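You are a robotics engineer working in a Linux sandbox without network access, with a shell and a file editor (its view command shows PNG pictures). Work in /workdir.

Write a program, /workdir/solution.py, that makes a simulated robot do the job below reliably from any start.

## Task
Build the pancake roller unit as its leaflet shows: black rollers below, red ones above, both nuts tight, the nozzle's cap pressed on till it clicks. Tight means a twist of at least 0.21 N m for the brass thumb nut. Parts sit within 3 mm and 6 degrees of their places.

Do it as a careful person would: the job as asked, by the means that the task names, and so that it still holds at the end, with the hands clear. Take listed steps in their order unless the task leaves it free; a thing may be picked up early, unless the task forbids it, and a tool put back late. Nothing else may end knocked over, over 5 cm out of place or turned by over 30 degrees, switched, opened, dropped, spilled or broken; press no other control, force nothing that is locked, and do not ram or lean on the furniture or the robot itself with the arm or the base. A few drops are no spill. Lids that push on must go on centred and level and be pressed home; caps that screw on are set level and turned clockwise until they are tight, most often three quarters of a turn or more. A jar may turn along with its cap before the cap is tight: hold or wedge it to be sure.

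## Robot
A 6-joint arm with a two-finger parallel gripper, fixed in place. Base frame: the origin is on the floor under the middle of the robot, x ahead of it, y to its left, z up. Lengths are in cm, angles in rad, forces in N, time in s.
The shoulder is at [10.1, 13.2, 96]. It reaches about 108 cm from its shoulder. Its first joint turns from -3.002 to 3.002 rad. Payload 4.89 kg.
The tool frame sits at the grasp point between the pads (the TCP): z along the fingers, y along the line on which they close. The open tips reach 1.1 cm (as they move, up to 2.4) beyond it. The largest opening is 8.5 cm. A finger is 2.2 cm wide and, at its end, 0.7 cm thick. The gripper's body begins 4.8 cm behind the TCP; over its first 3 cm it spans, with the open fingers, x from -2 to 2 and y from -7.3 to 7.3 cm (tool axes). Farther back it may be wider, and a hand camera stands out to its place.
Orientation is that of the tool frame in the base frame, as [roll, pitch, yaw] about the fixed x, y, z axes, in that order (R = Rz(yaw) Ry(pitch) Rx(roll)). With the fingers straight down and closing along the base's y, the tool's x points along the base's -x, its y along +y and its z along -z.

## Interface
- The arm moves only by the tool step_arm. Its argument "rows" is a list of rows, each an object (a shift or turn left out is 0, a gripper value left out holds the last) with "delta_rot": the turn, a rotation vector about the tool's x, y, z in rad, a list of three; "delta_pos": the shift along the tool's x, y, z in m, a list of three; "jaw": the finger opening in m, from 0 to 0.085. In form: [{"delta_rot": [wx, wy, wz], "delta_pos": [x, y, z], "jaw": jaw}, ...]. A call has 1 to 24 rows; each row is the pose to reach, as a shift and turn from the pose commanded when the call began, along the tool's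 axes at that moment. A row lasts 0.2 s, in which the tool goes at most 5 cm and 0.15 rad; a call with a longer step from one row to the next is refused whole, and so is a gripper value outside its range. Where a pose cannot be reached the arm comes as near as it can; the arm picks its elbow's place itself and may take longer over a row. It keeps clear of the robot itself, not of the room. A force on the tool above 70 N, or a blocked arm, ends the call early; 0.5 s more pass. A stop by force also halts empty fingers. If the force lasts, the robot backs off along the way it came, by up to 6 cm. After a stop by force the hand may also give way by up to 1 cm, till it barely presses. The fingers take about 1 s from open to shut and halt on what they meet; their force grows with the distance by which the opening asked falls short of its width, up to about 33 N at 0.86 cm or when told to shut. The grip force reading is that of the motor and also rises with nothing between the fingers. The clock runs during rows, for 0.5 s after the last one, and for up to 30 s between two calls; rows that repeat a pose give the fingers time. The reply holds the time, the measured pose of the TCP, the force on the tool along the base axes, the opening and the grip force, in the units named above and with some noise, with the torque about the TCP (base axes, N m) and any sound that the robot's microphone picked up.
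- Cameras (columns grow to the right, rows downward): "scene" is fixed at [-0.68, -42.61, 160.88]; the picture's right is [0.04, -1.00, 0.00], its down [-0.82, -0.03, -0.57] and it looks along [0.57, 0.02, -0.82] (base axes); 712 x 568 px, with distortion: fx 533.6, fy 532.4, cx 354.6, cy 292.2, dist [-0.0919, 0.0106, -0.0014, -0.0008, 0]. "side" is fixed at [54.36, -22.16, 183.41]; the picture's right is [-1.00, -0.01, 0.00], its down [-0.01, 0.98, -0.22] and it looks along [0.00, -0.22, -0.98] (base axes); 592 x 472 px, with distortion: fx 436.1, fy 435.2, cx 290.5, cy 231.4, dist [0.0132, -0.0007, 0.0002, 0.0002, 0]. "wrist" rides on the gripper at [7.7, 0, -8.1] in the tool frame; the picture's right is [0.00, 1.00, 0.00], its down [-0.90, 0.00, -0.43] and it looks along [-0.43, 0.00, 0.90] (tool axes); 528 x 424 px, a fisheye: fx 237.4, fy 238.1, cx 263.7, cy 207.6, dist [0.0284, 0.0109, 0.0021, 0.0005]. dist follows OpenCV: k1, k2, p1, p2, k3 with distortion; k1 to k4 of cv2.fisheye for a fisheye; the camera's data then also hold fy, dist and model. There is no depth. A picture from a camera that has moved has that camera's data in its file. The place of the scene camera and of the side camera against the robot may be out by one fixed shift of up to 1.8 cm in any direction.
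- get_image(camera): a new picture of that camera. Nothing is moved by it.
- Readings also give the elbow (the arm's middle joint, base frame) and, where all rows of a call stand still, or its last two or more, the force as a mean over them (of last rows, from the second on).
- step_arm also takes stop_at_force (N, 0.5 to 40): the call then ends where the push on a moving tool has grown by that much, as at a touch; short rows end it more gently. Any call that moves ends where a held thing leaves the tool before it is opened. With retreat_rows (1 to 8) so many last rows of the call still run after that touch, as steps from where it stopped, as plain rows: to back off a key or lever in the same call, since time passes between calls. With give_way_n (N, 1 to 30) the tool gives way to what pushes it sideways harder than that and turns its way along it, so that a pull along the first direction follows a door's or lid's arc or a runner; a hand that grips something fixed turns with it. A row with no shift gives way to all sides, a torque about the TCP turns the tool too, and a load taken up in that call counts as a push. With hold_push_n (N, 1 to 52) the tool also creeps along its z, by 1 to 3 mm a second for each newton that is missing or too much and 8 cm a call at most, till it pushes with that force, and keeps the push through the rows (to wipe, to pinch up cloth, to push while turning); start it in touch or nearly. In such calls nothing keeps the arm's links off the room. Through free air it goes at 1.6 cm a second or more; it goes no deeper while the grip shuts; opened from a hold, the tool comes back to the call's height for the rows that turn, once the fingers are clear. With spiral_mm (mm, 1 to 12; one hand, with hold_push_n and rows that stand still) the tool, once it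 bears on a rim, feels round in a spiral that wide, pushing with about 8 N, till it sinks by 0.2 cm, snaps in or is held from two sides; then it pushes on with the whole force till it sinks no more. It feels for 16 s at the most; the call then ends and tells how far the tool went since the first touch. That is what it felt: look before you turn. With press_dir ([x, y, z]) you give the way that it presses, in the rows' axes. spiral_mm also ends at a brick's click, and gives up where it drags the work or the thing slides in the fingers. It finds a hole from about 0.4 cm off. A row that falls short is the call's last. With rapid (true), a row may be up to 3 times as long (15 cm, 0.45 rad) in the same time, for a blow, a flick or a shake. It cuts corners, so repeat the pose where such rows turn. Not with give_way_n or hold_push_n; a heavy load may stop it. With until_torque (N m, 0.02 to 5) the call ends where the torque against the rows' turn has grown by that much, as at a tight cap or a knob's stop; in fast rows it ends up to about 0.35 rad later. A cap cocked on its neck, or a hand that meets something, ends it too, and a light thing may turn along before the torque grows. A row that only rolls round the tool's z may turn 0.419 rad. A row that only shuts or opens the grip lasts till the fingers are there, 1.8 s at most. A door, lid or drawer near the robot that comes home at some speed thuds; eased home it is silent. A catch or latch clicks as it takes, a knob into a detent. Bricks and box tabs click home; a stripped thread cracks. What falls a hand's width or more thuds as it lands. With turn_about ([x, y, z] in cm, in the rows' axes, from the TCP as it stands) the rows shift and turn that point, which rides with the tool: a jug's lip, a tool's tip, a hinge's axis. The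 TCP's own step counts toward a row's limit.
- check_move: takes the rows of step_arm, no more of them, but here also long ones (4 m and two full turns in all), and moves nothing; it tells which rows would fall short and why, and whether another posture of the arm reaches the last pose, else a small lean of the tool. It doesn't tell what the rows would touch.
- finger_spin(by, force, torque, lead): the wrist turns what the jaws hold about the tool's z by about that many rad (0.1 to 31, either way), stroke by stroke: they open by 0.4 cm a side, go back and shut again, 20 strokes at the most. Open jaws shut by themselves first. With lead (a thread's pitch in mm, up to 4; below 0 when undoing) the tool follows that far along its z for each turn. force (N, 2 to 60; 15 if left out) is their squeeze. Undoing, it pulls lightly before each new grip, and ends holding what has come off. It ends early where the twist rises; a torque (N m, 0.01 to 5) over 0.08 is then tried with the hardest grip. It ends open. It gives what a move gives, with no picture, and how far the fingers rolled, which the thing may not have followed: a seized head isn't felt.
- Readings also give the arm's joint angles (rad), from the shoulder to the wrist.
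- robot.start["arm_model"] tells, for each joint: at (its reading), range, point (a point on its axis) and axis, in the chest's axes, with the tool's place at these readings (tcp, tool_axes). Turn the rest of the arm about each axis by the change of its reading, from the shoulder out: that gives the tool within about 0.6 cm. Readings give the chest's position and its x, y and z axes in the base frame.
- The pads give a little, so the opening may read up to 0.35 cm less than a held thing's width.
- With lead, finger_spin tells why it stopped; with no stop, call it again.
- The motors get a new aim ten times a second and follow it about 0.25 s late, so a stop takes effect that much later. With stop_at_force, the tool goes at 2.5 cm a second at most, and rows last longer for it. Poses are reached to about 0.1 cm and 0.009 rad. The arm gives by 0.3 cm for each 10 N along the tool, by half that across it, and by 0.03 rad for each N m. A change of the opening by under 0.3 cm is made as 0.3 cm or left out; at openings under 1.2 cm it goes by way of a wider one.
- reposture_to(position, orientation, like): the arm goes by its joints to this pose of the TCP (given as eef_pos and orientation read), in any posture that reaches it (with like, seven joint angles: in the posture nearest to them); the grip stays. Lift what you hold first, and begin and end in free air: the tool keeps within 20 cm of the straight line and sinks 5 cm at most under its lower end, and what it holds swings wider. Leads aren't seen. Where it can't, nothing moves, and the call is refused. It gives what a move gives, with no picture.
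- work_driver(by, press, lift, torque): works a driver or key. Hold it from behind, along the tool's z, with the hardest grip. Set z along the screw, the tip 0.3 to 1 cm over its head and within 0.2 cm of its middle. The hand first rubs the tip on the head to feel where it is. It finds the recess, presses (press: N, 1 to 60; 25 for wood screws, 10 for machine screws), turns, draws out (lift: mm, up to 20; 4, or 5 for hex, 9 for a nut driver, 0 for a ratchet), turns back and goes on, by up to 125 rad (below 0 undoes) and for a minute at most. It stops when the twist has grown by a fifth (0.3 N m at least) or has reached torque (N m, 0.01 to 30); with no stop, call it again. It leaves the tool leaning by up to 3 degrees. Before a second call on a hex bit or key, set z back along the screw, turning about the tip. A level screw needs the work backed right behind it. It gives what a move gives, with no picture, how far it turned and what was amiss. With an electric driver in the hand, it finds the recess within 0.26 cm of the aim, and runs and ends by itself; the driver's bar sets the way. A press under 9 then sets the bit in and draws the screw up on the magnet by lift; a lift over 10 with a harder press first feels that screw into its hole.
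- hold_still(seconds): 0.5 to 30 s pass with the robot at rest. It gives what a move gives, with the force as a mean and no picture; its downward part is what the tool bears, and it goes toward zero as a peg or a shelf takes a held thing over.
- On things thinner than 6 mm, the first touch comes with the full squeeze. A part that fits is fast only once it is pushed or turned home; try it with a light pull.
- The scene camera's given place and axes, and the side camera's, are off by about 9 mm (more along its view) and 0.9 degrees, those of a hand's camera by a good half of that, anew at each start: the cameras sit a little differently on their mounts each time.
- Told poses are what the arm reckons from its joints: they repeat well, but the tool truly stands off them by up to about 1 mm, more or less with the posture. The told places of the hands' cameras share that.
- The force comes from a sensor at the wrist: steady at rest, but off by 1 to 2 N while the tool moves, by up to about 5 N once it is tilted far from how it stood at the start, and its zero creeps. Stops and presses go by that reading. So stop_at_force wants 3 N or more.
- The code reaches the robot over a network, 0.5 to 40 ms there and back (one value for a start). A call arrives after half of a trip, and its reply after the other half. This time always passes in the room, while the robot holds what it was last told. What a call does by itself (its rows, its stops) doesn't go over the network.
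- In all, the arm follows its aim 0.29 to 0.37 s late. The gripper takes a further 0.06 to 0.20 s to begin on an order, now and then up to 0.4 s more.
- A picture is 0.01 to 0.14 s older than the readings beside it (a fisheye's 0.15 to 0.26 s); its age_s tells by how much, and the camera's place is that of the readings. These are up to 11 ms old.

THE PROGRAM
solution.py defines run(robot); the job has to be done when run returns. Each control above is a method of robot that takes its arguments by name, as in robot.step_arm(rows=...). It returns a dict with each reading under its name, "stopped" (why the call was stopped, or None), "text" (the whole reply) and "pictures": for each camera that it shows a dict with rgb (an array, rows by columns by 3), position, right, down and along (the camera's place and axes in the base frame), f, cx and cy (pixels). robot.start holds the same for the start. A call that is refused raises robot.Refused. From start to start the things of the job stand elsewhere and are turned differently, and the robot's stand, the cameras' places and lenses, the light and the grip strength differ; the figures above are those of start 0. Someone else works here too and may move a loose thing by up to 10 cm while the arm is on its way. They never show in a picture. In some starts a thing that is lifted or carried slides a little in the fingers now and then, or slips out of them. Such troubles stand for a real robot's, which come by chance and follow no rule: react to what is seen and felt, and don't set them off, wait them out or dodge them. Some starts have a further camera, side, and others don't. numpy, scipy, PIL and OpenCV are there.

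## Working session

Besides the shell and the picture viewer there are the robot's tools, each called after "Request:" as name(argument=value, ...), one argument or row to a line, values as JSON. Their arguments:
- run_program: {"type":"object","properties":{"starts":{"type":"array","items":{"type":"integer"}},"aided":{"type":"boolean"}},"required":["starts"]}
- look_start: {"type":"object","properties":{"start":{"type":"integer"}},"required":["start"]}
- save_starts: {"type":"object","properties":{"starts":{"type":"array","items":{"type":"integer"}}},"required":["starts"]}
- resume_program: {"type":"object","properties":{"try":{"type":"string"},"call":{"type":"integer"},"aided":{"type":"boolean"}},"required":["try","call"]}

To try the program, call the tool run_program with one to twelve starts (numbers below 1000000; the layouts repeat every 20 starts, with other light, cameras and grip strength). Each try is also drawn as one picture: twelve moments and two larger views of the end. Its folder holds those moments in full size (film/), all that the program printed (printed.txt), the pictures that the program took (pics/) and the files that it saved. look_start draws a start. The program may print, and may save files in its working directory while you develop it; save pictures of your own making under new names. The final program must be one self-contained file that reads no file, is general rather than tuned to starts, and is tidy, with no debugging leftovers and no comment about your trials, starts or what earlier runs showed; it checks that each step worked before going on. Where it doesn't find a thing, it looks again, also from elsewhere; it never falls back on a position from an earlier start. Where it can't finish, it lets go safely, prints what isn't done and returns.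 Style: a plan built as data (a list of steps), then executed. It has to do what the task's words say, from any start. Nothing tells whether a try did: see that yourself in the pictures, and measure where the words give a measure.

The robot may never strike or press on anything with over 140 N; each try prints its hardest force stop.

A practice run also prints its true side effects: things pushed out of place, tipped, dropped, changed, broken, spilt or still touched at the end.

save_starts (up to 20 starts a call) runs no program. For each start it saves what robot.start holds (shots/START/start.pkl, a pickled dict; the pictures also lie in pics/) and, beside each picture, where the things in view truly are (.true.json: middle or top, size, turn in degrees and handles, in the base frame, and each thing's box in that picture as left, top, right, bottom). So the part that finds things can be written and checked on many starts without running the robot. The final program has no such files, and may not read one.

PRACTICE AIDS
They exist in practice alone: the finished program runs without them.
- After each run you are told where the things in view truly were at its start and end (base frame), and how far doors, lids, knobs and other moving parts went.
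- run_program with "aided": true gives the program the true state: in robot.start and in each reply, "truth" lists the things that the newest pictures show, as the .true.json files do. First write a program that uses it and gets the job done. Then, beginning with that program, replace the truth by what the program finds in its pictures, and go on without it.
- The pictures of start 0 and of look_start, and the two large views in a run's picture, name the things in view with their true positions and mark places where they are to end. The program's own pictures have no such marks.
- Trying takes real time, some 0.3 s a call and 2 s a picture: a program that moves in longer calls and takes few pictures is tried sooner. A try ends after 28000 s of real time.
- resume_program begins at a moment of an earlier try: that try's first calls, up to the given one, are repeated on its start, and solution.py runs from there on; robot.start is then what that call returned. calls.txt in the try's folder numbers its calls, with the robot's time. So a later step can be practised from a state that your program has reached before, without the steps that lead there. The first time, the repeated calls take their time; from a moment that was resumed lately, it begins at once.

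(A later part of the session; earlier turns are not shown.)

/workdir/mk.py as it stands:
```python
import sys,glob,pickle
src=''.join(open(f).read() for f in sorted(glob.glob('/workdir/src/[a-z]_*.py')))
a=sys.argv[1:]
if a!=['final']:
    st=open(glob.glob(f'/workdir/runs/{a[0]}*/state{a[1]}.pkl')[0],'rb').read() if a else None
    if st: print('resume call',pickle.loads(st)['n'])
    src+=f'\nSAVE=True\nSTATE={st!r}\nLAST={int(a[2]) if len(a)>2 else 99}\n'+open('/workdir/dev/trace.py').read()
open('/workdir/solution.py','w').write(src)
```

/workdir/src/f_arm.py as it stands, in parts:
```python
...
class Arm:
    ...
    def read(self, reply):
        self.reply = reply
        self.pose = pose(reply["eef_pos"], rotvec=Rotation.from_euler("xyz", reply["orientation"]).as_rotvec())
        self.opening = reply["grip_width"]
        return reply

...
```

```bash
cd /workdir && cat src/f_arm.py src/g_grip.py src/i_plan.py
```

```text
# --------------------------------------------------------------------- arm

SHOULDER = np.array([6.0, 0.0, 96.0])
SIDE_OFFSET, ARM_LENGTH, WRIST_LENGTH, HAND_LENGTH = 13.35, 81.0, 10.0, 24.2
ROLL_LIMIT = 2.95
ROW_SHIFT, ROW_TURN, CALL_ROWS = 4.0, 0.14, 20


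class Trouble(Exception):
    """A step did not work as it should."""


def wrist_frame(position, fingers):
    """The centre of the wrist, the arm's radial direction, and the wrist's axis."""
    centre = position - HAND_LENGTH * fingers - SHOULDER
    bearing = np.arctan2(centre[1], centre[0]) - np.arcsin(SIDE_OFFSET / max(norm(centre[:2]), 20))
    return centre, heading(bearing), unit(np.cross(fingers, heading(bearing + np.pi / 2)))


def spare_reach(T):
    centre, radial, axis = wrist_frame(T[:3, 3], T[:3, 2])
    centre = centre - WRIST_LENGTH * axis
    return ARM_LENGTH - np.hypot(centre @ radial, centre[2])


def roll_of(T):
    """The angle of the last joint."""
    axis = wrist_frame(T[:3, 3], T[:3, 2])[2]
    return np.arctan2(np.cross(T[:3, 0], axis) @ T[:3, 2], -axis @ T[:3, 0])


def reachable(T, spare=0.0):
    return spare_reach(T) >= spare and abs(roll_of(T)) <= ROLL_LIMIT


def drawn_in(T):
    """The pose T, moved towards the shoulder if the arm is too short for it."""
    for _ in range(4):
        T = shifted(T, min(spare_reach(T), 0) * unit((T[:3, 3] - SHOULDER) * [1, 1, 0]))
    return T


def straight(a, b, step=ROW_SHIFT):
    """Poses from a to b along a line."""
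    change = inv(a) @ b
    shift, turn = change[:3, 3], rotvec_of(change)
    count = int(max(norm(shift) / step, norm(turn) / ROW_TURN)) + 1
    return [a @ pose(shift * k / count, rotvec=turn * k / count) for k in range(1, count + 1)]


def joined(poses):
    return [T for a, b in zip(poses, poses[1:]) for T in straight(a, b)]


def upward(T, height):
    """Poses from T up by height, drawn in where the arm is too short."""
    return [T] + [drawn_in(shifted(T, h * Z)) for h in np.linspace(0, height, int(height / 2.5) + 2)[1:]]


def sweep(a, b):
    """Poses from a to b that turn the way which keeps the last joint off its stop."""
    short, paths = wrap(yaw_of(b) - yaw_of(a)), []
    for turn in (short, short - np.copysign(2 * np.pi, short)):
        lean = rotvec_of(inv(a) @ pose(yaw=-turn) @ b)
        count = int(max(norm((b - a)[:3, 3]) / 3.3, (abs(turn) + norm(lean)) / 0.13)) + 1
        path = []
        for t in np.linspace(0, 1, count + 1):
            T = pose(yaw=t * turn) @ a @ pose(rotvec=t * lean)
            T[:3, 3] = (a + t * (b - a))[:3, 3]
            path.append(drawn_in(T))
        paths.append(path)
    return min(paths, key=lambda path: np.abs(np.diff([roll_of(T) for T in path])).max() > np.pi)


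class Arm:
    """Moves the hand to poses in the base frame and keeps its last readings."""

    def __init__(self, robot):
        self.robot = robot
        self.read(robot.start)
        self.aim = self.pose

    def read(self, reply):
        self.reply = reply
        self.pose = pose(reply["eef_pos"], rotvec=Rotation.from_euler("xyz", reply["orientation"]).as_rotvec())
        self.opening = reply["grip_width"]
        return reply

    def follow(self, path, jaw=None, rest=0, **options):
        """Runs through the poses; False if the arm was stopped on the way."""
        path = path + path[-1:] * rest
        while path:
            count = len(path) if len(path) <= CALL_ROWS + rest and len(path) <= 22 else CALL_ROWS
            chunk, path = path[:count], path[count:]
            changes = [inv(self.aim) @ T for T in chunk]
            rows = [{"delta_pos": (T[:3, 3] / 100).tolist(), "delta_rot": rotvec_of(T).tolist()}
                    for T in changes]
            if jaw is not None:
                rows[0]["jaw"] = float(jaw) / 100
            reply = self.read(self.robot.step_arm(rows=rows, **options))
            self.aim = chunk[-1]
            if reply["stopped"] or "out of reach" in reply["text"]:
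                self.aim = self.pose
                return False
        return True



# ------------------------------------------------------------------- grips

@dataclass(eq=False)
class Grip:
    """How a kind of part is taken."""
    width: float
    tips: float  # height of the fingertips in the part
    offsets: tuple = (0.0,)  # where along the part it may be taken
    play: float = 1.4  # how much wider the fingers come down
    release: float = 0.8  # how much wider they leave it
    squeeze: float = 0.9
    yaw: float = 0.0  # of the tool's x in the part

    def tool(self, offset, pitch):
        """The tool's pose in the part."""
        tips = (offset, 0, self.tips + 0.9 * abs(np.sin(pitch)))
        return hand_pose(tips, self.yaw, pitch) @ pose(-tip_reach(self.width) * Z)


@dataclass(eq=False)
class Hold:
    """A way to take one part: the hand's pose and opening, and its pose in the part once shut."""
    grip: Grip
    hand: np.ndarray
    opening: float
    tool: np.ndarray
    fits_seat: bool


GRIPS = {
    PAN: [Grip(0.5, 0.6, (1.3,), play=2.0)],
    BLACK: [Grip(3.6, -0.7, (0, 1, -1, 2, -2), play=1.2)],
    RED: [Grip(3.6, -0.7, (0, 1, -1, 2, -2), play=1.2)],
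    SPACER: [Grip(1.7, 1.75), Grip(2.2, 1.5, yaw=np.pi / 2)],
    WIPER: [Grip(1.2, 1.95, (0, 1.5, -1.5, 3, -3), release=0.4)],
    KEEPER: [Grip(1.8, 0.2, (0, 1.5, -1.5, 4, -4, 7, -7))],
    BRIDGE: [Grip(3.4, 0.2, (0, 2, -2, 4, -4))],
    NUT: [Grip(2.8, 0.5)],
    NOZZLE: [Grip(2.94, 2.3, play=1.0)],
    CAP: [Grip(2.34, 0.5, squeeze=0.4)],
}
PITCHES = (0, 0.15, -0.15, 0.3, -0.3, 0.45, -0.45, 0.6, -0.6)
SKEWS = (0, 0.35, -0.35, 0.7, -0.7)


def twins(kind, T):
    """The poses in which a part looks as it does at T."""
    count = round(2 * np.pi / kind.period) if kind.period else 24
    return [T @ pose(yaw=2 * np.pi * k / count) for k in range(count)]


def effort(hand, opening, rise, others):
    """How awkward it is to bring the hand straight down by rise to a pose."""
    if not all(reachable(T, 0.3) for T in (hand, shifted(hand, rise * Z))):
        return np.inf
    gap = min(clearance(hand_shape(round(opening, 1)), T, others) for T in upward(hand, 7.4))
    return np.inf if gap < 0.05 else 2 * max(0, 0.8 - gap) + 0.03 * roll_of(hand) ** 2


def easiest(kind, T, tool, opening, rise, others):
    """The least effort among the twins of T, and that twin."""
    return min(((effort(twin @ tool, opening, rise, others), twin) for twin in twins(kind, T)),
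               key=lambda option: option[0])


def choose_hold(part, others, step=None, seat=None):
    """The easiest way to take a part, fit for the step's seat if that is given.

    Without a seat the fingers may also come down askew and turn a bar as they shut.
    """
    skews = SKEWS if seat is None and part.kind in (KEEPER, BRIDGE, WIPER) else (0,)
    options = [(2 * abs(pitch) + 0.25 * abs(offset) + 5 * abs(skew), grip, offset, pitch, skew)
               for grip in GRIPS[part.kind] for offset, pitch, skew in product(grip.offsets, PITCHES, skews)]
    least, best = np.inf, None
    for cost, grip, offset, pitch, skew in sorted(options, key=lambda option: option[0]):
        if cost >= least:
            break
        tool = grip.tool(offset, pitch)
        turn = pose(offset * X, skew) @ pose(-offset * X)
        opening = (grip.width + 2.2 * abs(np.sin(skew))) / np.cos(skew) + grip.play
        pick, twin = easiest(part.kind, part.pose, turn @ tool, opening, 2.5, others)
        cost += pick + (np.inf if skew and clearance(part.shape, twin @ turn, others) < 0.5 else 0)
        if cost < least and seat is not None:
            cost += easiest(part.kind, seat, tool, grip.width + grip.release, step.rise, others)[0]
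        if cost < least:
            least, best = cost, Hold(grip, twin @ turn @ tool, opening, tool, seat is not None)
    return best


# -------------------------------------------------------------------- plan

@dataclass(eq=False)
class Step:
    kind: Kind
    seat: np.ndarray  # the part's place in the frame
    entry: float  # the height in the frame at which its origin first meets the unit
    finish: object = None  # what is done once it is there
    short: float = 0.0  # how far above its seat the hand has to leave it
    proud: float = 0.0  # how far above its seat it may stop before it is finished
    force: float = 5.0  # the push at which the part counts as stopped

    @property
    def rise(self):
        """How far above its seat the part is aimed."""
        return self.entry - self.seat[2, 3] - self.short + GAP


ACROSS = np.pi / 2
SIDES = (-1, 1)
PLAN = [
    Step(PAN, pose((0, 0, FLOOR), ACROSS), STUD_TOP),
    *[Step(BLACK, pose((x * ROLLER_X, 0, 5.05), ACROSS), WALL_TOP + 0.5) for x in SIDES],
    *[Step(SPACER, pose((x * ROLLER_X, y * WALL_Y, 5.55)), WALL_TOP) for x in SIDES for y in SIDES],
    *[Step(RED, pose((x * ROLLER_X, 0, 9.25), ACROSS), WALL_TOP + 0.5) for x in SIDES],
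    Step(WIPER, pose((WIPER_X, 0, 7.05), ACROSS), WALL_TOP, short=1.9),
    *[Step(KEEPER, pose((0, y * WALL_Y, WALL_TOP)), STUD_TOP) for y in SIDES],
    Step(BRIDGE, pose((0, 0, 10.85), ACROSS), STUD_TOP),
    *[Step(NUT, pose((0, y * WALL_Y, 11.85)), STUD_TOP, Job.tighten, proud=0.7) for y in SIDES],
    Step(NOZZLE, pose((0, 0, 9.75)), 11.85),
    Step(CAP, pose((0, 0, 13.15)), 14.55, Job.snap_on, proud=0.3),
]


def run(robot):
    job = Job(robot)
    job.survey()
    for step in PLAN:
        job.build(step)
```

```bash
cd /workdir && cat src/h_job.py
```

```text
# --------------------------------------------------------------------- job

BENCH_GUESS = 74.0
CRUISE, HOVER, GAP = 17.5, 4.0, 0.6
REACH_ROUND_FRAME = 58
NUT_TWIST, NUT_PITCH = 0.3, 1.0
SEARCH_ORDER = (RED, BLACK, SPACER, WIPER, CAP, NUT, BRIDGE, PAN, KEEPER, STAND, NOZZLE)


class Job:
    """What is known of the bench, and the skills that build the unit on it."""

    def __init__(self, robot):
        self.robot, self.arm = robot, Arm(robot)
        self.mount = np.eye(4)
        self.bench = BENCH_GUESS
        self.frame, self.worktop = None, None
        self.fixed, self.loose, self.built = [], [], []
        self.held, self.hold = None, None

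    @property
    def bodies(self):
        return self.fixed + self.loose + self.built

    def others(self, part):
        return [body for body in self.bodies if body is not part]

    # ---- moving

    def move(self, path, jaw=None, rest=0):
        if not self.arm.follow(joined([self.arm.aim] + path), jaw, rest):
            raise Trouble(f"the arm was stopped: {self.arm.reply['stopped']}")

    def load(self, hand):
        """The shapes that move with the hand, and their poses."""
        shapes = [(hand_shape(round(self.arm.opening, 1)), hand)]
        return shapes + ([(self.held.shape, hand @ inv(self.hold.tool))] if self.held else [])

    def rise(self, hand):
        """Poses from hand up to where it and its load pass over the unit."""
        lowest = min(apply(T, shape.hull)[:, 2].min() for shape, T in self.load(hand))
        return upward(hand, max(0.0, self.bench + CRUISE - lowest))

    def travel(self, target, jaw=None):
        """Up, across and down to the target, round the leaflet if need be."""
        up, down = self.rise(self.arm.aim), self.rise(target)
        tall = [body for body in self.fixed if body.kind is LEAFLET]
        routes = [sweep(up[-1], down[-1])]
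        for back in (5, 10, 20):
            a, b = (shifted(T, back * unit((SHOULDER - T[:3, 3]) * [1, 1, 0])) for T in (up[-1], down[-1]))
            routes.append(sweep(a, b))
        across = max(routes, key=lambda route: min(
            [1.5] + [clearance(shape, T, tall) for hand in route for shape, T in self.load(hand)]))
        self.move(up[1:] + across + down[::-1], jaw, rest=1)

    def lower(self, target, force, step=0.4):
        """Goes to the target unless something is in the way; the height that is left."""
        self.arm.follow(straight(self.arm.aim, target, step), rest=1, stop_at_force=force)
        return self.arm.pose[2, 3] - target[2, 3]

    def set_jaw(self, opening):
        self.arm.follow([self.arm.aim], np.clip(opening, 0, 8.5), rest=5)

    # ---- looking

    def look(self):
        view = View(self.robot.get_image(camera="wrist")["pictures"]["wrist"], self.mount)
        view.blockers = [(hand_shape(round(self.arm.opening, 1), False), self.arm.pose, 0.1)]
        return view

    def look_down_on(self, point):
        """A view from high above a point of the bench, or from as near to that as is free."""
        outward = unit((point - SHOULDER) * [1, 1, 0])
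        hand = hand_pose((0, 0, 0), np.arctan2(-outward[1], -outward[0]), -0.17)
        hand[:3, 3] = *(point + 7 * outward)[:2], self.bench + 25
        hand = drawn_in(hand)
        while clearance(hand_shape(8.5), hand, self.fixed) < 2.5:
            hand = shifted(hand, -2 * outward)
        self.travel(hand, 8.5)
        return self.look()

    def scan(self, centre, depths, widths):
        """Views over rows of points before and behind centre, as seen from the shoulder."""
        offset = centre - SHOULDER
        radius, bearing, views = norm(offset[:2]), np.arctan2(offset[1], offset[0]), []
        for row, depth in enumerate(depths):
            for width in widths[::(-1) ** row]:
                distance = max(radius + depth, 38)
                views.append(self.look_down_on(SHOULDER + distance * heading(bearing + width / distance)))
        return views

    def sight_frame(self):
        """Roughly where the scene camera shows the frame's walls; else where that camera looks."""
        view = View(self.robot.start["pictures"]["scene"])
        ahead = view.eye + view.pose[:3, 2] * (self.bench + 6 - view.eye[2]) / view.pose[2, 2]
        points = ahead + square(50, 0.5)
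        walls = view.likeness(((-0.3, -0.08), (-0.1, 0.05), (-9, 0.4)))
        share = cv2.GaussianBlur(view.sample(view.project(points), walls) * view.shows(points), (0, 0), 10)
        share *= norm((points - SHOULDER)[..., :2]) < 92
        return points[np.unravel_index(share.argmax(), share.shape)] if share.max() > 0.1 else ahead

    def find_frame(self, views, centre, half):
        """Finds the frame and, along with it, a first estimate of the camera's mount."""
        start = self.mount.copy()
        for body in islice(candidates(FRAME, views, np.r_[centre[:2], self.bench], half, []), 3):
            if fit(body, views, UPRIGHT, (8, 6) + COARSE, mount=self.mount) > 0.45:
                self.fixed = [body] + [other for other in self.fixed if other is not self.frame]
                self.frame = body
                return True
            self.mount[:] = start
        return False

    def calibrate(self, views):
        """Fits the camera's mount and the frame to views from all sides, and feels for its height."""
        hands = [hand_pose(self.frame.pose[:3, 3] + (CRUISE + 1.5) * Z - 3 * heading(yaw), yaw)
                 for yaw in yaw_of(self.frame.pose) + 0.3 + np.arange(4) * np.pi / 2]
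        for hand in sorted(hands, key=roll_of):
            roll = roll_of(hand)
            self.travel(hand @ pose(yaw=np.clip(roll, -2.8, 2.8) - roll))
            views.append(self.look())
        self.fit_mount(views, (8, 6) + COARSE)
        turned = Body(FRAME.shape, self.frame.pose @ pose(yaw=np.pi))
        if fit(turned, views) > fit(self.frame, views):
            self.frame.pose = turned.pose
        self.feel_height()
        if self.fit_mount(views, COARSE) < 0.5:
            raise Trouble("the frame could not be measured")

    def fit_mount(self, views, spreads):
        return fit(self.frame, views, UPRIGHT, spreads, mount=self.mount)

    def feel_height(self):
        """Touches the top of a wall with the shut fingertips."""
        spots = [self.frame.pose @ hand_pose((-7.2, y * WALL_Y, WALL_TOP + tip_reach(0)), yaw)
                 for y in (-1, 1) for yaw in (0, np.pi)]
        spot = min(spots, key=lambda T: abs(roll_of(T)) + 9 * (not reachable(shifted(T, 3 * Z))))
        self.travel(shifted(spot, 2.5 * Z), 0)
        left = self.lower(shifted(spot, -2 * Z), 3, 0.12)
        if not 0.2 < left < 4:
            raise Trouble("the frame's wall was not felt where it was seen")
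        change = left - 2
        self.bench += change
        for body in self.fixed:
            body.pose = shifted(body.pose, change * Z)

    def survey(self):
        """Finds the frame, the leaflet and the parts."""
        centre = self.sight_frame()
        views = self.scan(centre, (-28,), (-42, -21, 0, 20, 40))
        if not self.find_frame(views, centre, 30):
            views += self.scan(centre, (-15,), (60, 30, 10, -10, -30, -50))
            if not self.find_frame(views, centre, 60):
                raise Trouble("the frame was not found")
        centre = self.frame.pose[:3, 3]
        views += self.scan(centre, (-9,), (40, 20, 0, -20, -40))
        self.fit_mount(views, COARSE)
        self.fixed += find(LEAFLET, 1, views, centre, REACH_ROUND_FRAME, self.fixed)
        views += self.scan(centre, (10,), (-44, -24, 0, 18, 36))
        self.calibrate(views)
        self.fixed = [self.frame] + find(LEAFLET, 1, views, self.frame.pose[:3, 3], REACH_ROUND_FRAME, [self.frame])
        self.take_stock(views, self.frame.pose[:3, 3], REACH_ROUND_FRAME)
        self.fixed += [Body(cradle_shape(), body.pose) for body in self.loose if body.kind.rest]
        self.mark_worktop()

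    def mark_worktop(self):
        """The stretch of bench that the things stand on."""
        feet = np.vstack([apply(body.pose, body.shape.hull) for body in self.loose + [self.frame]])
        outline = cv2.convexHull(np.float32(feet[:, :2]))[:, 0]
        self.worktop = Shape().prism(outline, (X, Y, Z), self.bench - 20, self.bench + 20, False)

    def take_stock(self, views, centre, half):
        """Adds the things that are still missing and that the views show."""
        for kind in SEARCH_ORDER:
            wanted = max(1, sum(step.kind is kind for step in PLAN))
            missing = wanted - sum(body.kind is kind for body in self.bodies)
            if missing > 0:
                found = find(kind, missing, views, np.r_[centre[:2], self.bench], half, self.bodies)
                (self.loose if kind in GRIPS else self.fixed).extend(
                    body for body in found if body.merit > kind.least)

    def search(self, kind, near):
        """Looks for a missing part, first round a point and then all over the bench."""
        middle = self.frame.pose[:3, 3]
        scans = [(near, (-8, 4), (-8, 8), 25), (middle, (-30, -10, 10, 25), (-48, -28, -9, 9, 28, 48), REACH_ROUND_FRAME)]
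        known = sum(body.kind is kind for body in self.loose)
        for centre, depths, widths, half in scans:
            self.take_stock(self.scan(centre, depths, widths), centre, half)
            if sum(body.kind is kind for body in self.loose) > known:
                return

    # ---- taking

    def seat_of(self, step):
        return shifted(self.frame.pose @ step.seat, step.short * Z)

    def plan_hold(self, part, step):
        others = self.others(part)
        return choose_hold(part, others, step, self.seat_of(step)) or choose_hold(part, others)

    def take(self, step):
        """Picks up the nearest part of the step's kind."""
        if not any(body.kind is step.kind for body in self.loose):
            self.search(step.kind, self.frame.pose[:3, 3])
        parts = sorted((body for body in self.loose if body.kind is step.kind),
                       key=lambda body: norm(body.pose[:2, 3] - SHOULDER[:2]))
        if not parts:
            raise Trouble("it was not found")
        part, hold = next(((part, hold) for part in parts if (hold := self.plan_hold(part, step))), (None, None))
        if part is None:
            raise Trouble("the hand cannot get at it")
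        self.travel(upward(hold.hand, HOVER)[-1], hold.opening)
        before = part.pose
        if fit(part, [self.look()], UPRIGHT, (4, 3) + FINE, self.bodies) < 0.4:
            self.loose.remove(part)
            self.search(step.kind, before[:3, 3])
            raise Trouble("it was not where it had been seen")
        change = part.pose @ inv(before) if part.kind.period else pose((part.pose - before)[:3, 3])
        hand = change @ hold.hand
        self.move(upward(hand, HOVER)[:0:-1])
        if self.lower(hand, 6) > 0.3:
            raise Trouble("the fingers met something on the way down")
        self.set_jaw(hold.grip.width - hold.grip.squeeze)
        if abs(self.arm.opening + 0.1 - hold.grip.width) > 0.4:
            self.set_jaw(hold.opening)
            raise Trouble("the fingers did not close on it")
        if not self.arm.pose[2, 3] < hand[2, 3] + 0.5:
            raise Trouble("the hand is too high")
        hold.tool = shifted(hold.tool, (self.arm.pose[2, 3] - hand[2, 3]) * Z)
        self.loose.remove(part)
        self.held, self.hold = part, hold

    def let_go(self, into):
        """Opens the fingers a little and counts the part to a list."""
        part, grip = self.held, self.hold.grip
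        part.pose = self.arm.pose @ inv(self.hold.tool)
        self.set_jaw(grip.width + grip.release)
        self.held = None
        into.append(part)
        return part

    def free_spots(self, part):
        """Places where the part can be put down for a new grip, handiest first."""
        if part.kind.rest:
            return [body.pose for body in self.fixed if body.kind is None
                    and clearance(part.shape, body.pose, self.loose) > 0]
        points = (np.r_[self.frame.pose[:2, 3], self.bench] + square(42, 3.0)).reshape(-1, 3)
        spots = [pose(p, yaw) for p in points for yaw in np.arange(4) * np.pi / 4]
        spots = [T for T in spots if self.worktop.distance(apply(T, part.shape.hull)).max() < -1]
        return sorted(spots, key=lambda T: abs(norm((T[:3, 3] - SHOULDER)[:2]) - 65)
                      - 9 * clearance(part.shape, T, self.bodies))

    def set_down(self, step):
        """Puts the held part where a grip that suits its seat can be taken."""
        part, hold = self.held, self.hold
        for spot in self.free_spots(part):
            cost, twin = easiest(part.kind, spot, hold.tool, hold.opening, 2.5, self.bodies)
            if cost < np.inf and choose_hold(Body(part.shape, twin, part.kind), self.bodies, step, self.seat_of(step)):
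                break
        else:
            raise Trouble("there is no free place to put it down")
        self.travel(shifted(twin @ hold.tool, 2.5 * Z))
        self.sight_held()
        self.move([shifted(twin @ hold.tool, 2.0 * Z)])
        self.lower(shifted(twin @ hold.tool, -0.3 * Z), 3.5, 0.15)
        self.let_go(self.loose)
        part.pose = twin
        self.set_jaw(hold.opening)

    # ---- fitting

    def sight_held(self):
        """Measures the held part, and the frame if it is near, in one picture."""
        view, part = self.look(), self.held
        part.pose = self.arm.pose @ inv(self.hold.tool)
        seen = fit(part, [view], (0.3, 0.04, 0.15, 0.004, 0.06, 0.006), (4, 3) + FINE)
        self.hold.tool = inv(part.pose) @ self.arm.pose
        self.track_frame(view, [part])

    def track_frame(self, view, hiding=()):
        frame = Body(FRAME.shape, self.frame.pose, FRAME)
        others = self.others(self.frame) + list(hiding)
        if fit(frame, [view], (0.3, 0.3, 0.05, 1e-4, 1e-4, 0.02), (3,) + FINE, others) > 0.4:
            change = frame.pose @ inv(self.frame.pose)
            for body in [self.frame] + self.built:
                body.pose = change @ body.pose

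    def insert(self, step):
        """Brings the held part over its seat, aims by sight, and lowers it by touch."""
        kind, hold = step.kind, self.hold
        twin = easiest(kind, self.seat_of(step), hold.tool, hold.grip.width + hold.grip.release,
                       step.rise, self.bodies)[1]
        turn = inv(self.seat_of(step)) @ twin

        def hand(height):
            return shifted(self.seat_of(step) @ turn @ hold.tool, height * Z)

        self.travel(hand(step.rise))
        for attempt in range(4):
            self.sight_held()
            self.move([hand(step.rise)])
            left = self.lower(hand(-0.1), step.force, 0.3) - 0.1
            if left < 0.25 + step.proud:
                return
            self.move([hand(step.rise)], rest=1)
        raise Trouble("it does not go in")

    def inspect(self, step, part):
        """Looks at a part that was left in the unit; how it lies in its seat."""
        self.move(upward(self.arm.aim, min(step.rise, 4) + 2.5)[1:], rest=1)
        view = self.look()
        self.track_frame(view)
        seat = min(twins(part.kind, self.frame.pose @ step.seat),
                   key=lambda T: norm(rotvec_of(inv(T) @ part.pose)))
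        part.pose = seat
        support = fit(part, [view], (0.2, 0.2, 0.2, 0.02, 0.02, 0.02), (3,) + FINE, self.bodies)
        return support, inv(seat) @ part.pose

    def upright_over(self, point, opening):
        """Brings the hand, fingers down, to 2.5 cm over where its tips are at the point."""
        hands = [hand_pose(point + tip_reach(opening) * Z, yaw) for yaw in np.arange(24) * np.pi / 12]
        hand = min(hands, key=lambda T: effort(T, opening, 2.5, self.fixed) + norm(rotvec_of(inv(T) @ self.arm.aim)) / 20)
        self.move(upward(self.arm.aim, max(0.0, point[2] + 5 - self.arm.aim[2, 3])))
        self.move(sweep(self.arm.aim, shifted(hand, 2.5 * Z)), opening, rest=1)
        return hand

    def tighten(self, step, nut):
        """Spins a nut down its stud until the twist is reached."""
        grip = GRIPS[NUT][0]
        hand = self.upright_over(nut.pose[:3, 3] + grip.tips * Z, grip.width + 1.2)
        self.track_frame(self.look())
        hand[:2, 3] = (self.frame.pose @ step.seat)[:2, 3]
        self.move([shifted(hand, 2 * Z)])
        for call in range(8):
            self.lower(hand, 6)
            reply = self.arm.read(self.robot.finger_spin(by=31, force=15, torque=NUT_TWIST, lead=NUT_PITCH))
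            print({k: v for k, v in reply.items() if k not in ("text", "pictures", "joint angles", "elbow", "chest position", "chest axes")})
            self.arm.aim = self.arm.pose
            if reply["stopped"]:
                return
            hand = hand_pose(np.r_[hand[:2, 3], self.arm.pose[2, 3]], yaw_of(self.arm.pose))
        raise Trouble("the nut does not come tight")

    def snap_on(self, step, cap):
        """Presses the cap with the shut fingertips, harder and harder, until it clicks."""
        hand = self.upright_over(cap.pose[:3, 3] + 1.9 * Z, 0)
        self.lower(shifted(hand, -0.5 * Z), 4, 0.15)
        for push in range(12):
            self.arm.follow(straight(self.arm.aim, shifted(self.arm.aim, -0.2 * Z), 0.1), rest=1)
            print(self.arm.pose[2, 3] - hand[2, 3], self.arm.reply["force"], self.arm.reply.get("heard"))
            if self.arm.reply.get("heard"):
                return
            if self.arm.reply["force"][2] > 52:
                break
        raise Trouble("the cap does not click")

    def build(self, step):
        for attempt in range(6):
            try:
                self.take(step)
                if self.hold.fits_seat:
                    break
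                self.set_down(step)
            except Trouble as trouble:
                print(trouble)
                if self.held:
                    raise
        self.insert(step)
        part = self.let_go(self.built)
        if step.finish:
            step.finish(self, step, part)
        self.inspect(step, part)
```

View /workdir/start0/pics/000_scene.png

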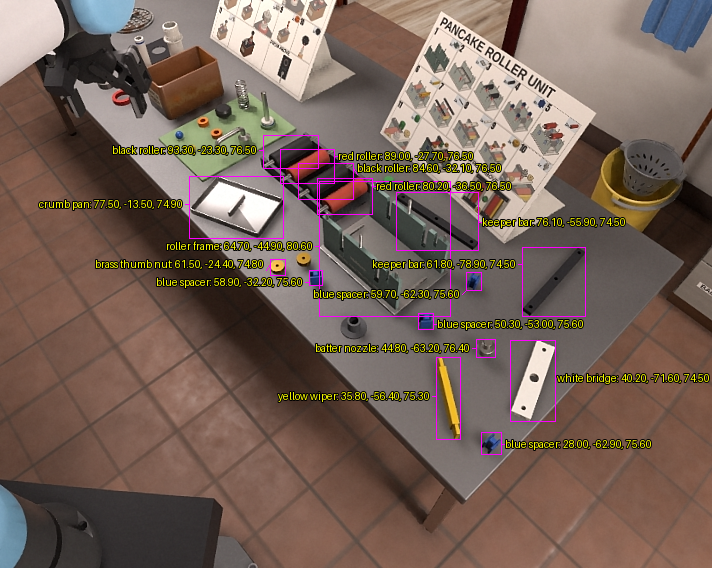

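```bash
cd /workdir && cat runs/013_start0/printed.txt | cut -c1-330 && cat dev/lib.py dev/data.py dev/sh.py && ls runs/013_start0 && tail -5 runs/013_start0/calls.txt
```

```text
STEP 13 thumb nut #226 t=480
  plan_hold t=480 #226 pitch=0.00 off=0.0 open=4.2 seat=True
    fit thumb nut n=1 sup=0.57 d=[-0.01 -0.07 -0.  ] r=[ 0.  0. -0.]
  lower t=493 #230 left=0.01 F=[-0.6, -0.8, 0.4] stop=False
  set_jaw t=496 #231 open=2.81 g=32.0
    fit thumb nut n=1 sup=0.55 d=[ 0.07 -0.02 -0.04] r=[ 0.  -1.1 -0. ]
    fit frame n=1 sup=0.88 d=[-0.04 -0.05 -0.  ] r=[ 0.   0.  -0.1]
  lower t=503 #235 left=0.72 F=[-0.7, -0.1, -0.1] stop=True
  set_jaw t=505 #236 open=3.59 g=0.0
    fit frame n=1 sup=0.89 d=[-0.01  0.03 -0.  ] r=[ 0.   0.  -0.1]
  lower t=511 #241 left=0.04 F=[-0.7, -0.3, 0.0] stop=False
   ! finger_spin None
{'stopped': None, 'time': 576.5, 'eef_pos': [60.33, -40.46, 89.07], 'orientation': [3.123, 0.007, -0.258], 'force': [-0.5, -0.6, 0.0], 'mean force': [-0.51, -0.5, -0.13], 'torque': [0.07, -0.06, 0.0], 'grip_width': 4.21, 'grasp_force': 0.0, 'fingers rolled': 18.326, 'strokes': 7}
  lower t=578 #243 left=0.01 F=[-0.8, -0.2, -0.2] stop=False
   ! finger_spin None
{'stopped': None, 'time': 640.3, 'eef_pos': [60.46, -40.51, 88.98], 'orientation': [3.133, -0.01, -0.251], 'force': [-1.2, -0.4, -0.2], 'mean force': [-1.07, -0.37, -0.1], 'torque': [0.03, -0.17, 0.02], 'grip_width': 4.21, 'grasp_force': 0.1, 'fingers rolled': 15.708, 'strokes': 6}
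  lower t=641 #245 left=0.00 F=[-0.7, -0.3, 0.0] stop=False
   ! finger_spin the twist at the wrist rose to the torque asked for
{'stopped': 'the twist at the wrist rose to the torque asked for', 'time': 676.8, 'eef_pos': [60.34, -40.54, 89.0], 'orientation': [3.133, 0.002, 2.831], 'force': [-0.8, -0.6, -0.4], 'mean force': [-0.73, -0.73, -0.54], 'torque': [0.07, -0.1, 0.01], 'grip_width': 4.24, 'grasp_force': 0.0, 'fingers rolled': 3.979, 'strokes': 4}
    fit frame n=1 sup=0.84 d=[-0.03  0.   -0.03] r=[ 0.  -0.  -0.2]
    fit thumb nut n=1 sup=0.69 d=[-0.03 -0.05 -0.06] r=[-0.1 -0.2  0. ]
STEP 14 thumb nut #248 t=678
  plan_hold t=678 #248 pitch=-0.15 off=0.4 open=4.2 seat=True
    fit thumb nut n=1 sup=0.67 d=[ 0.01 -0.04 -0.  ] r=[0. 0. 0.]
  lower t=692 #252 left=0.04 F=[-0.4, -0.8, -0.3] stop=False
  set_jaw t=694 #253 open=2.73 g=25.7
    fit thumb nut n=1 sup=0.65 d=[-0.01 -0.02 -0.03] r=[ 0.  -0.1 -0. ]
    fit frame n=1 sup=0.74 d=[ 0.03 -0.02 -0.01] r=[-0.   0.   0.2]
  lower t=702 #257 left=0.75 F=[-0.3, -0.8, -0.5] stop=True
  set_jaw t=704 #258 open=3.65 g=0.0
    fit frame n=1 sup=0.71 d=[ 0.01  0.   -0.  ] r=[-0. -0. -0.]
  lower t=710 #263 left=-0.01 F=[-0.3, -0.4, 0.0] stop=False
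   ! finger_spin None
{'stopped': None, 'time': 774.8, 'eef_pos': [69.14, -49.29, 88.96], 'orientation': [-3.134, -0.003, -0.258], 'force': [-0.9, -0.4, -0.2], 'mean force': [-1.08, -0.34, -0.25], 'torque': [0.04, -0.12, 0.0], 'grip_width': 4.13, 'grasp_force': 0.0, 'fingers rolled': 18.326, 'strokes': 7}
  lower t=776 #265 left=0.00 F=[-1.1, -0.4, -0.6] stop=False
   ! finger_spin None
{'stopped': None, 'time': 838.8, 'eef_pos': [69.1, -49.3, 88.79], 'orientation': [-3.13, -0.003, -0.255], 'force': [-0.8, -0.4, -0.1], 'mean force': [-0.81, -0.49, -0.62], 'torque': [0.04, -0.11, 0.0], 'grip_width': 4.13, 'grasp_force': 0.1, 'fingers rolled': 15.708, 'strokes': 6}
  lower t=840 #267 left=0.00 F=[-1.0, -0.5, -0.5] stop=False
   ! finger_spin the twist at the wrist rose to the torque asked for
{'stopped': 'the twist at the wrist rose to the torque asked for', 'time': 875.0, 'eef_pos': [69.13, -49.3, 88.75], 'orientation': [-3.14, 0.002, 2.016], 'force': [-0.9, -0.8, -0.5], 'mean force': [-0.96, -0.97, -0.43], 'torque': [0.1, -0.13, 0.01], 'grip_width': 4.13, 'grasp_force': 0.0, 'fingers rolled': 3.526, 'strokes': 4}
    fit frame n=1 sup=0.78 d=[ 0.01 -0.   -0.01] r=[-0.  0. -0.]
    fit thumb nut n=1 sup=0.77 d=[-0.09  0.03 -0.11] r=[-0.  -0.3 -0. ]
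STEP 15 nozzle #270 t=876
  plan_hold t=876 #270 pitch=0.00 off=0.0 open=3.9 seat=True
    fit nozzle n=1 sup=0.57 d=[ 0.08  0.01 -0.  ] r=[-0.  0. -0.]
  lower t=892 #274 left=0.08 F=[-1.3, -0.8, -0.4] stop=False
  set_jaw t=894 #275 open=2.97 g=26.7
    fit nozzle n=1 sup=0.61 d=[ 0.01 -0.03  0.02] r=[ 0.1  0.1 -0. ]
    fit frame n=1 sup=0.74 d=[0.01 0.04 0.01] r=[-0.  0.  0.]
  lower t=904 #279 left=0.11 F=[-1.3, -0.8, 1.9] stop=False
  set_jaw t=906 #280 open=3.75 g=0.0
    fit frame n=1 sup=0.70 d=[-0.04  0.01 -0.01] r=[-0.  0. -0.]
    fit nozzle n=1 sup=0.79 d=[-0.06 -0.04 -0.01] r=[0.  0.2 0. ]
STEP 16 cap #282 t=907
  plan_hold t=907 #282 pitch=-0.15 off=0.4 open=3.7 seat=True
    fit cap n=1 sup=0.78 d=[-0.03  0.08  0.  ] r=[-0. -0. -0.]
  lower t=917 #286 left=-0.01 F=[-0.8, -1.3, -0.8] stop=False
  set_jaw t=919 #287 open=2.35 g=19.1
    fit cap n=1 sup=0.69 d=[-0.1  -0.01 -0.03] r=[ 0.  1. -0.]
    fit frame n=1 sup=0.87 d=[ 0.01 -0.05 -0.  ] r=[ 0.   0.  -0.1]
  lower t=928 #291 left=0.22 F=[-0.7, -1.1, 0.4] stop=True
  set_jaw t=930 #292 open=3.21 g=0.1
  lower t=938 #295 left=0.61 F=[-0.5, -1.1, 0.2] stop=True
0.09419293303486143 [-0.7, -0.8, 3.5] None
0.08419293303485631 [-0.8, -0.6, 7.3] None
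0.0741929330348654 [-1.2, 0.0, 11.3] None
-0.005807066965147101 [-1.9, 0.5, 13.3] snap
    fit frame n=1 sup=0.83 d=[-0.08  0.02 -0.02] r=[-0.   0.  -0.3]
    fit cap n=1 sup=0.78 d=[0.1  0.04 0.06] r=[ 0.   0.2 -0. ]
import glob,pickle,json,os
src=''.join(open(f).read() for f in sorted(glob.glob('/workdir/src/[a-z]_*.py')))
exec(compile(src,'solution','exec'))
def ortho(v,T,xr,yr,res,axes=(X,Y),img=None):
    xs=np.arange(xr[0],xr[1],res)+res/2; ys=np.arange(yr[1],yr[0],-res)-res/2
    A,B=np.meshgrid(xs,ys); P=apply(T,A[...,None]*axes[0]+B[...,None]*axes[1])
    uv=v.project(P).astype(np.float32)
    return np.clip(cv2.remap(v.rgb if img is None else img,uv[...,0],uv[...,1],cv2.INTER_CUBIC),0,255).astype(np.uint8)
def grid(im,xr,yr,res,step=1.0):
    im=im.copy()
    for x in np.arange(np.ceil(xr[0]/step)*step,xr[1],step):
        for y in np.arange(np.ceil(yr[0]/step)*step,yr[1],step):
            cv2.circle(im,(int((x-xr[0])/res),int((yr[1]-y)/res)),1,(255,0,255),-1)
        cv2.putText(im,f'{x:g}',(int((x-xr[0])/res)-6,10),0,0.35,(255,255,0))
    for y in np.arange(np.ceil(yr[0]/step)*step,yr[1],step): cv2.putText(im,f'{y:g}',(0,int((yr[1]-y)/res)+4),0,0.35,(255,255,0))
    return im
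def save(name,rows):
    rows=[np.hstack([np.pad(i,((0,max(j.shape[0] for j in r)-i.shape[0]),(0,0),(0,0))) for i in r]) for r in rows]
    w=max(r.shape[1] for r in rows)
    cv2.imwrite(name,np.vstack([np.pad(r,((0,0),(0,w-r.shape[1]),(0,0))) for r in rows])[...,::-1].astype(np.uint8))
def overlay(v,items,k=3,pad=12,gain=1.0):
    pts=[]
    for shape,T in items:
        e=Edges(v,shape,T,2,[(s,t,0.0) for s,t in items if s is not shape or t is not T])
        if e.count: pts.append(v.project(e.points))
    if not pts: return np.zeros((10,10,3),np.uint8)
    pts=np.vstack(pts); lo=np.maximum(pts.min(0)-pad,0).astype(int); hi=np.minimum(pts.max(0)+pad,v.size).astype(int)
    im=np.clip(gain*cv2.resize(v.rgb[lo[1]:hi[1],lo[0]:hi[0]],None,fx=k,fy=k,interpolation=cv2.INTER_CUBIC),0,255).astype(np.uint8)
    for p in pts: cv2.circle(im,tuple((((p-lo+.5)*k-.5)*16).astype(int)),16,(255,0,255),-1,cv2.LINE_AA,4)
    return im
def gfit(build,x0,obs,sig,M,free_mount=True,sched=(6,4,3,2,1.5,1.2,1,1),verbose=True):
    """build(x)-> dict name:(shape,T); obs: list (name,view). dims+poses by finite differences"""
    x=np.array(x0,float); sig=np.array(sig,float)
    for spread in sched:
        B=build(x); Bs=[]
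        for j in range(len(x)):
            d=x.copy(); d[j]+=1e-6; Bs.append(build(d))
        J=[];r=[];w=[];per=[]
        for name,v in obs:
            sh,T=B[name][:2]
            if len(B[name])>2: T=v.hand@T
            e=Edges(v,sh,T,max(2,2*spread))
            if not e.count: continue
            m,ww=e.peaks(spread)
            eye=apply(inv(T),v.eye); P0=apply(T,sh.samples(eye)[0])
            idx=np.array([np.argmin(norm(P0-p)) for p in e.points])
            cols=[]
            for b in Bs:
                T1=b[name][1] if len(b[name])==2 else v.hand@b[name][1]
                P1=apply(T1,b[name][0].samples(apply(inv(T1),v.eye))[0])
                cols.append(((P1[idx]-P0[idx])*e.gain).sum(1)/1e-6 if len(P1)==len(P0) else np.zeros(e.count))
            J.append(np.c_[np.array(cols).T,e.by_mount()*free_mount]); r.append(m); w.append(ww)
            per.append((name,round(float(np.median(np.abs(m[ww>.5]))),2) if (ww>.5).any() else None))
        J=np.vstack(J);r=np.concatenate(r);w=np.concatenate(w); d=np.zeros(J.shape[1])
        for _ in range(6):
            W=w/(1+((r-J@d)/(0.4*spread))**2)**2
            pr=1/np.r_[sig,[.5]*3,[.02]*3]**2
            d=np.linalg.solve(J.T@(W[:,None]*J)+np.diag(pr),J.T@(W*r))
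        x+=d[:-6]; M[:]=nudge(M,d[-6:])
    if verbose: print(per); print('mount',M[:3,3].round(3),rotvec_of(M).round(4))
    return x
from lib import *
def loadpic(f):
    d=json.load(open(f[:-4]+'.json')); d['rgb']=cv2.imread(f)[...,::-1].copy(); return d
def rundir(s): return glob.glob(f'/workdir/runs/00[567]_start{s}')[0]
def pics(s): return [loadpic(f) for f in sorted(glob.glob(rundir(s)+'/pics/*_wrist.png'))[1:]]
def start(s): return pickle.load(open(f'/workdir/shots/{s}/start.pkl','rb'))
def truth(s):
    th={}
    for f in glob.glob(f'/workdir/shots/{s}/pics/*.true.json'):
        for t in json.load(open(f))['things']: th[(t['name'],tuple(t['centre']))]=t
    return list(th.values())

NOM=pose((7.745,-.05,-8.115)); NOM[:3,:3]=np.array([[0,-.9028,-.4301],[1,0,0],[0,-.4301,.9028]])
OPEN=hand_shape(8.5,False)
def views(s,M):
    V=[View(p,M) for p in pics(s)]
    for v in V: v.hand=v.told@inv(NOM); v.blockers=[(OPEN,v.hand,.15)]
    return V
def tpose(t):
    n=t['name']; y=np.radians(t['yaw'])
    if n.endswith('roller'): return pose(t['centre'],y+np.pi/2)
    return pose([*t['centre'][:2],74],y+(np.pi/2 if n in('crumb pan','yellow wiper','white bridge') else 0))
from data import *
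import sys
d=glob.glob(f'/workdir/runs/{sys.argv[1]}*')[0]; fs=sorted(glob.glob(d+'/pics/*_wrist.png')); k=float(sys.argv[2])
crop=(slice(100,340),slice(130,400)) if k>1.6 else (slice(None),slice(None))
ims=[cv2.resize(loadpic(fs[int(i)])['rgb'][crop],None,fx=k,fy=k,interpolation=cv2.INTER_CUBIC) for i in sys.argv[3:]]
save('/tmp/a.png',[ims[i:i+3] for i in range(0,len(ims),3)])
calls.txt
film
film.png
pics
printed.txt
solution.py
state13.pkl
state14.pkl
state15.pkl
state16.pkl
297 940.4 s step_arm
298 941.8 s step_arm
299 943.3 s step_arm
300 944.5 s step_arm
301 944.5 s get_image
```

```bash
cd /workdir && python3 - <<'E'
import re
s=open('src/h_job.py').read()
s=s.replace('''            print({k: v for k, v in reply.items() if k not in ("text", "pictures", "joint angles", "elbow", "chest position", "chest axes")})\n''','')
open('src/h_job.py','w').write(s)
E
python3 mk.py
```

```text
(no output)
```

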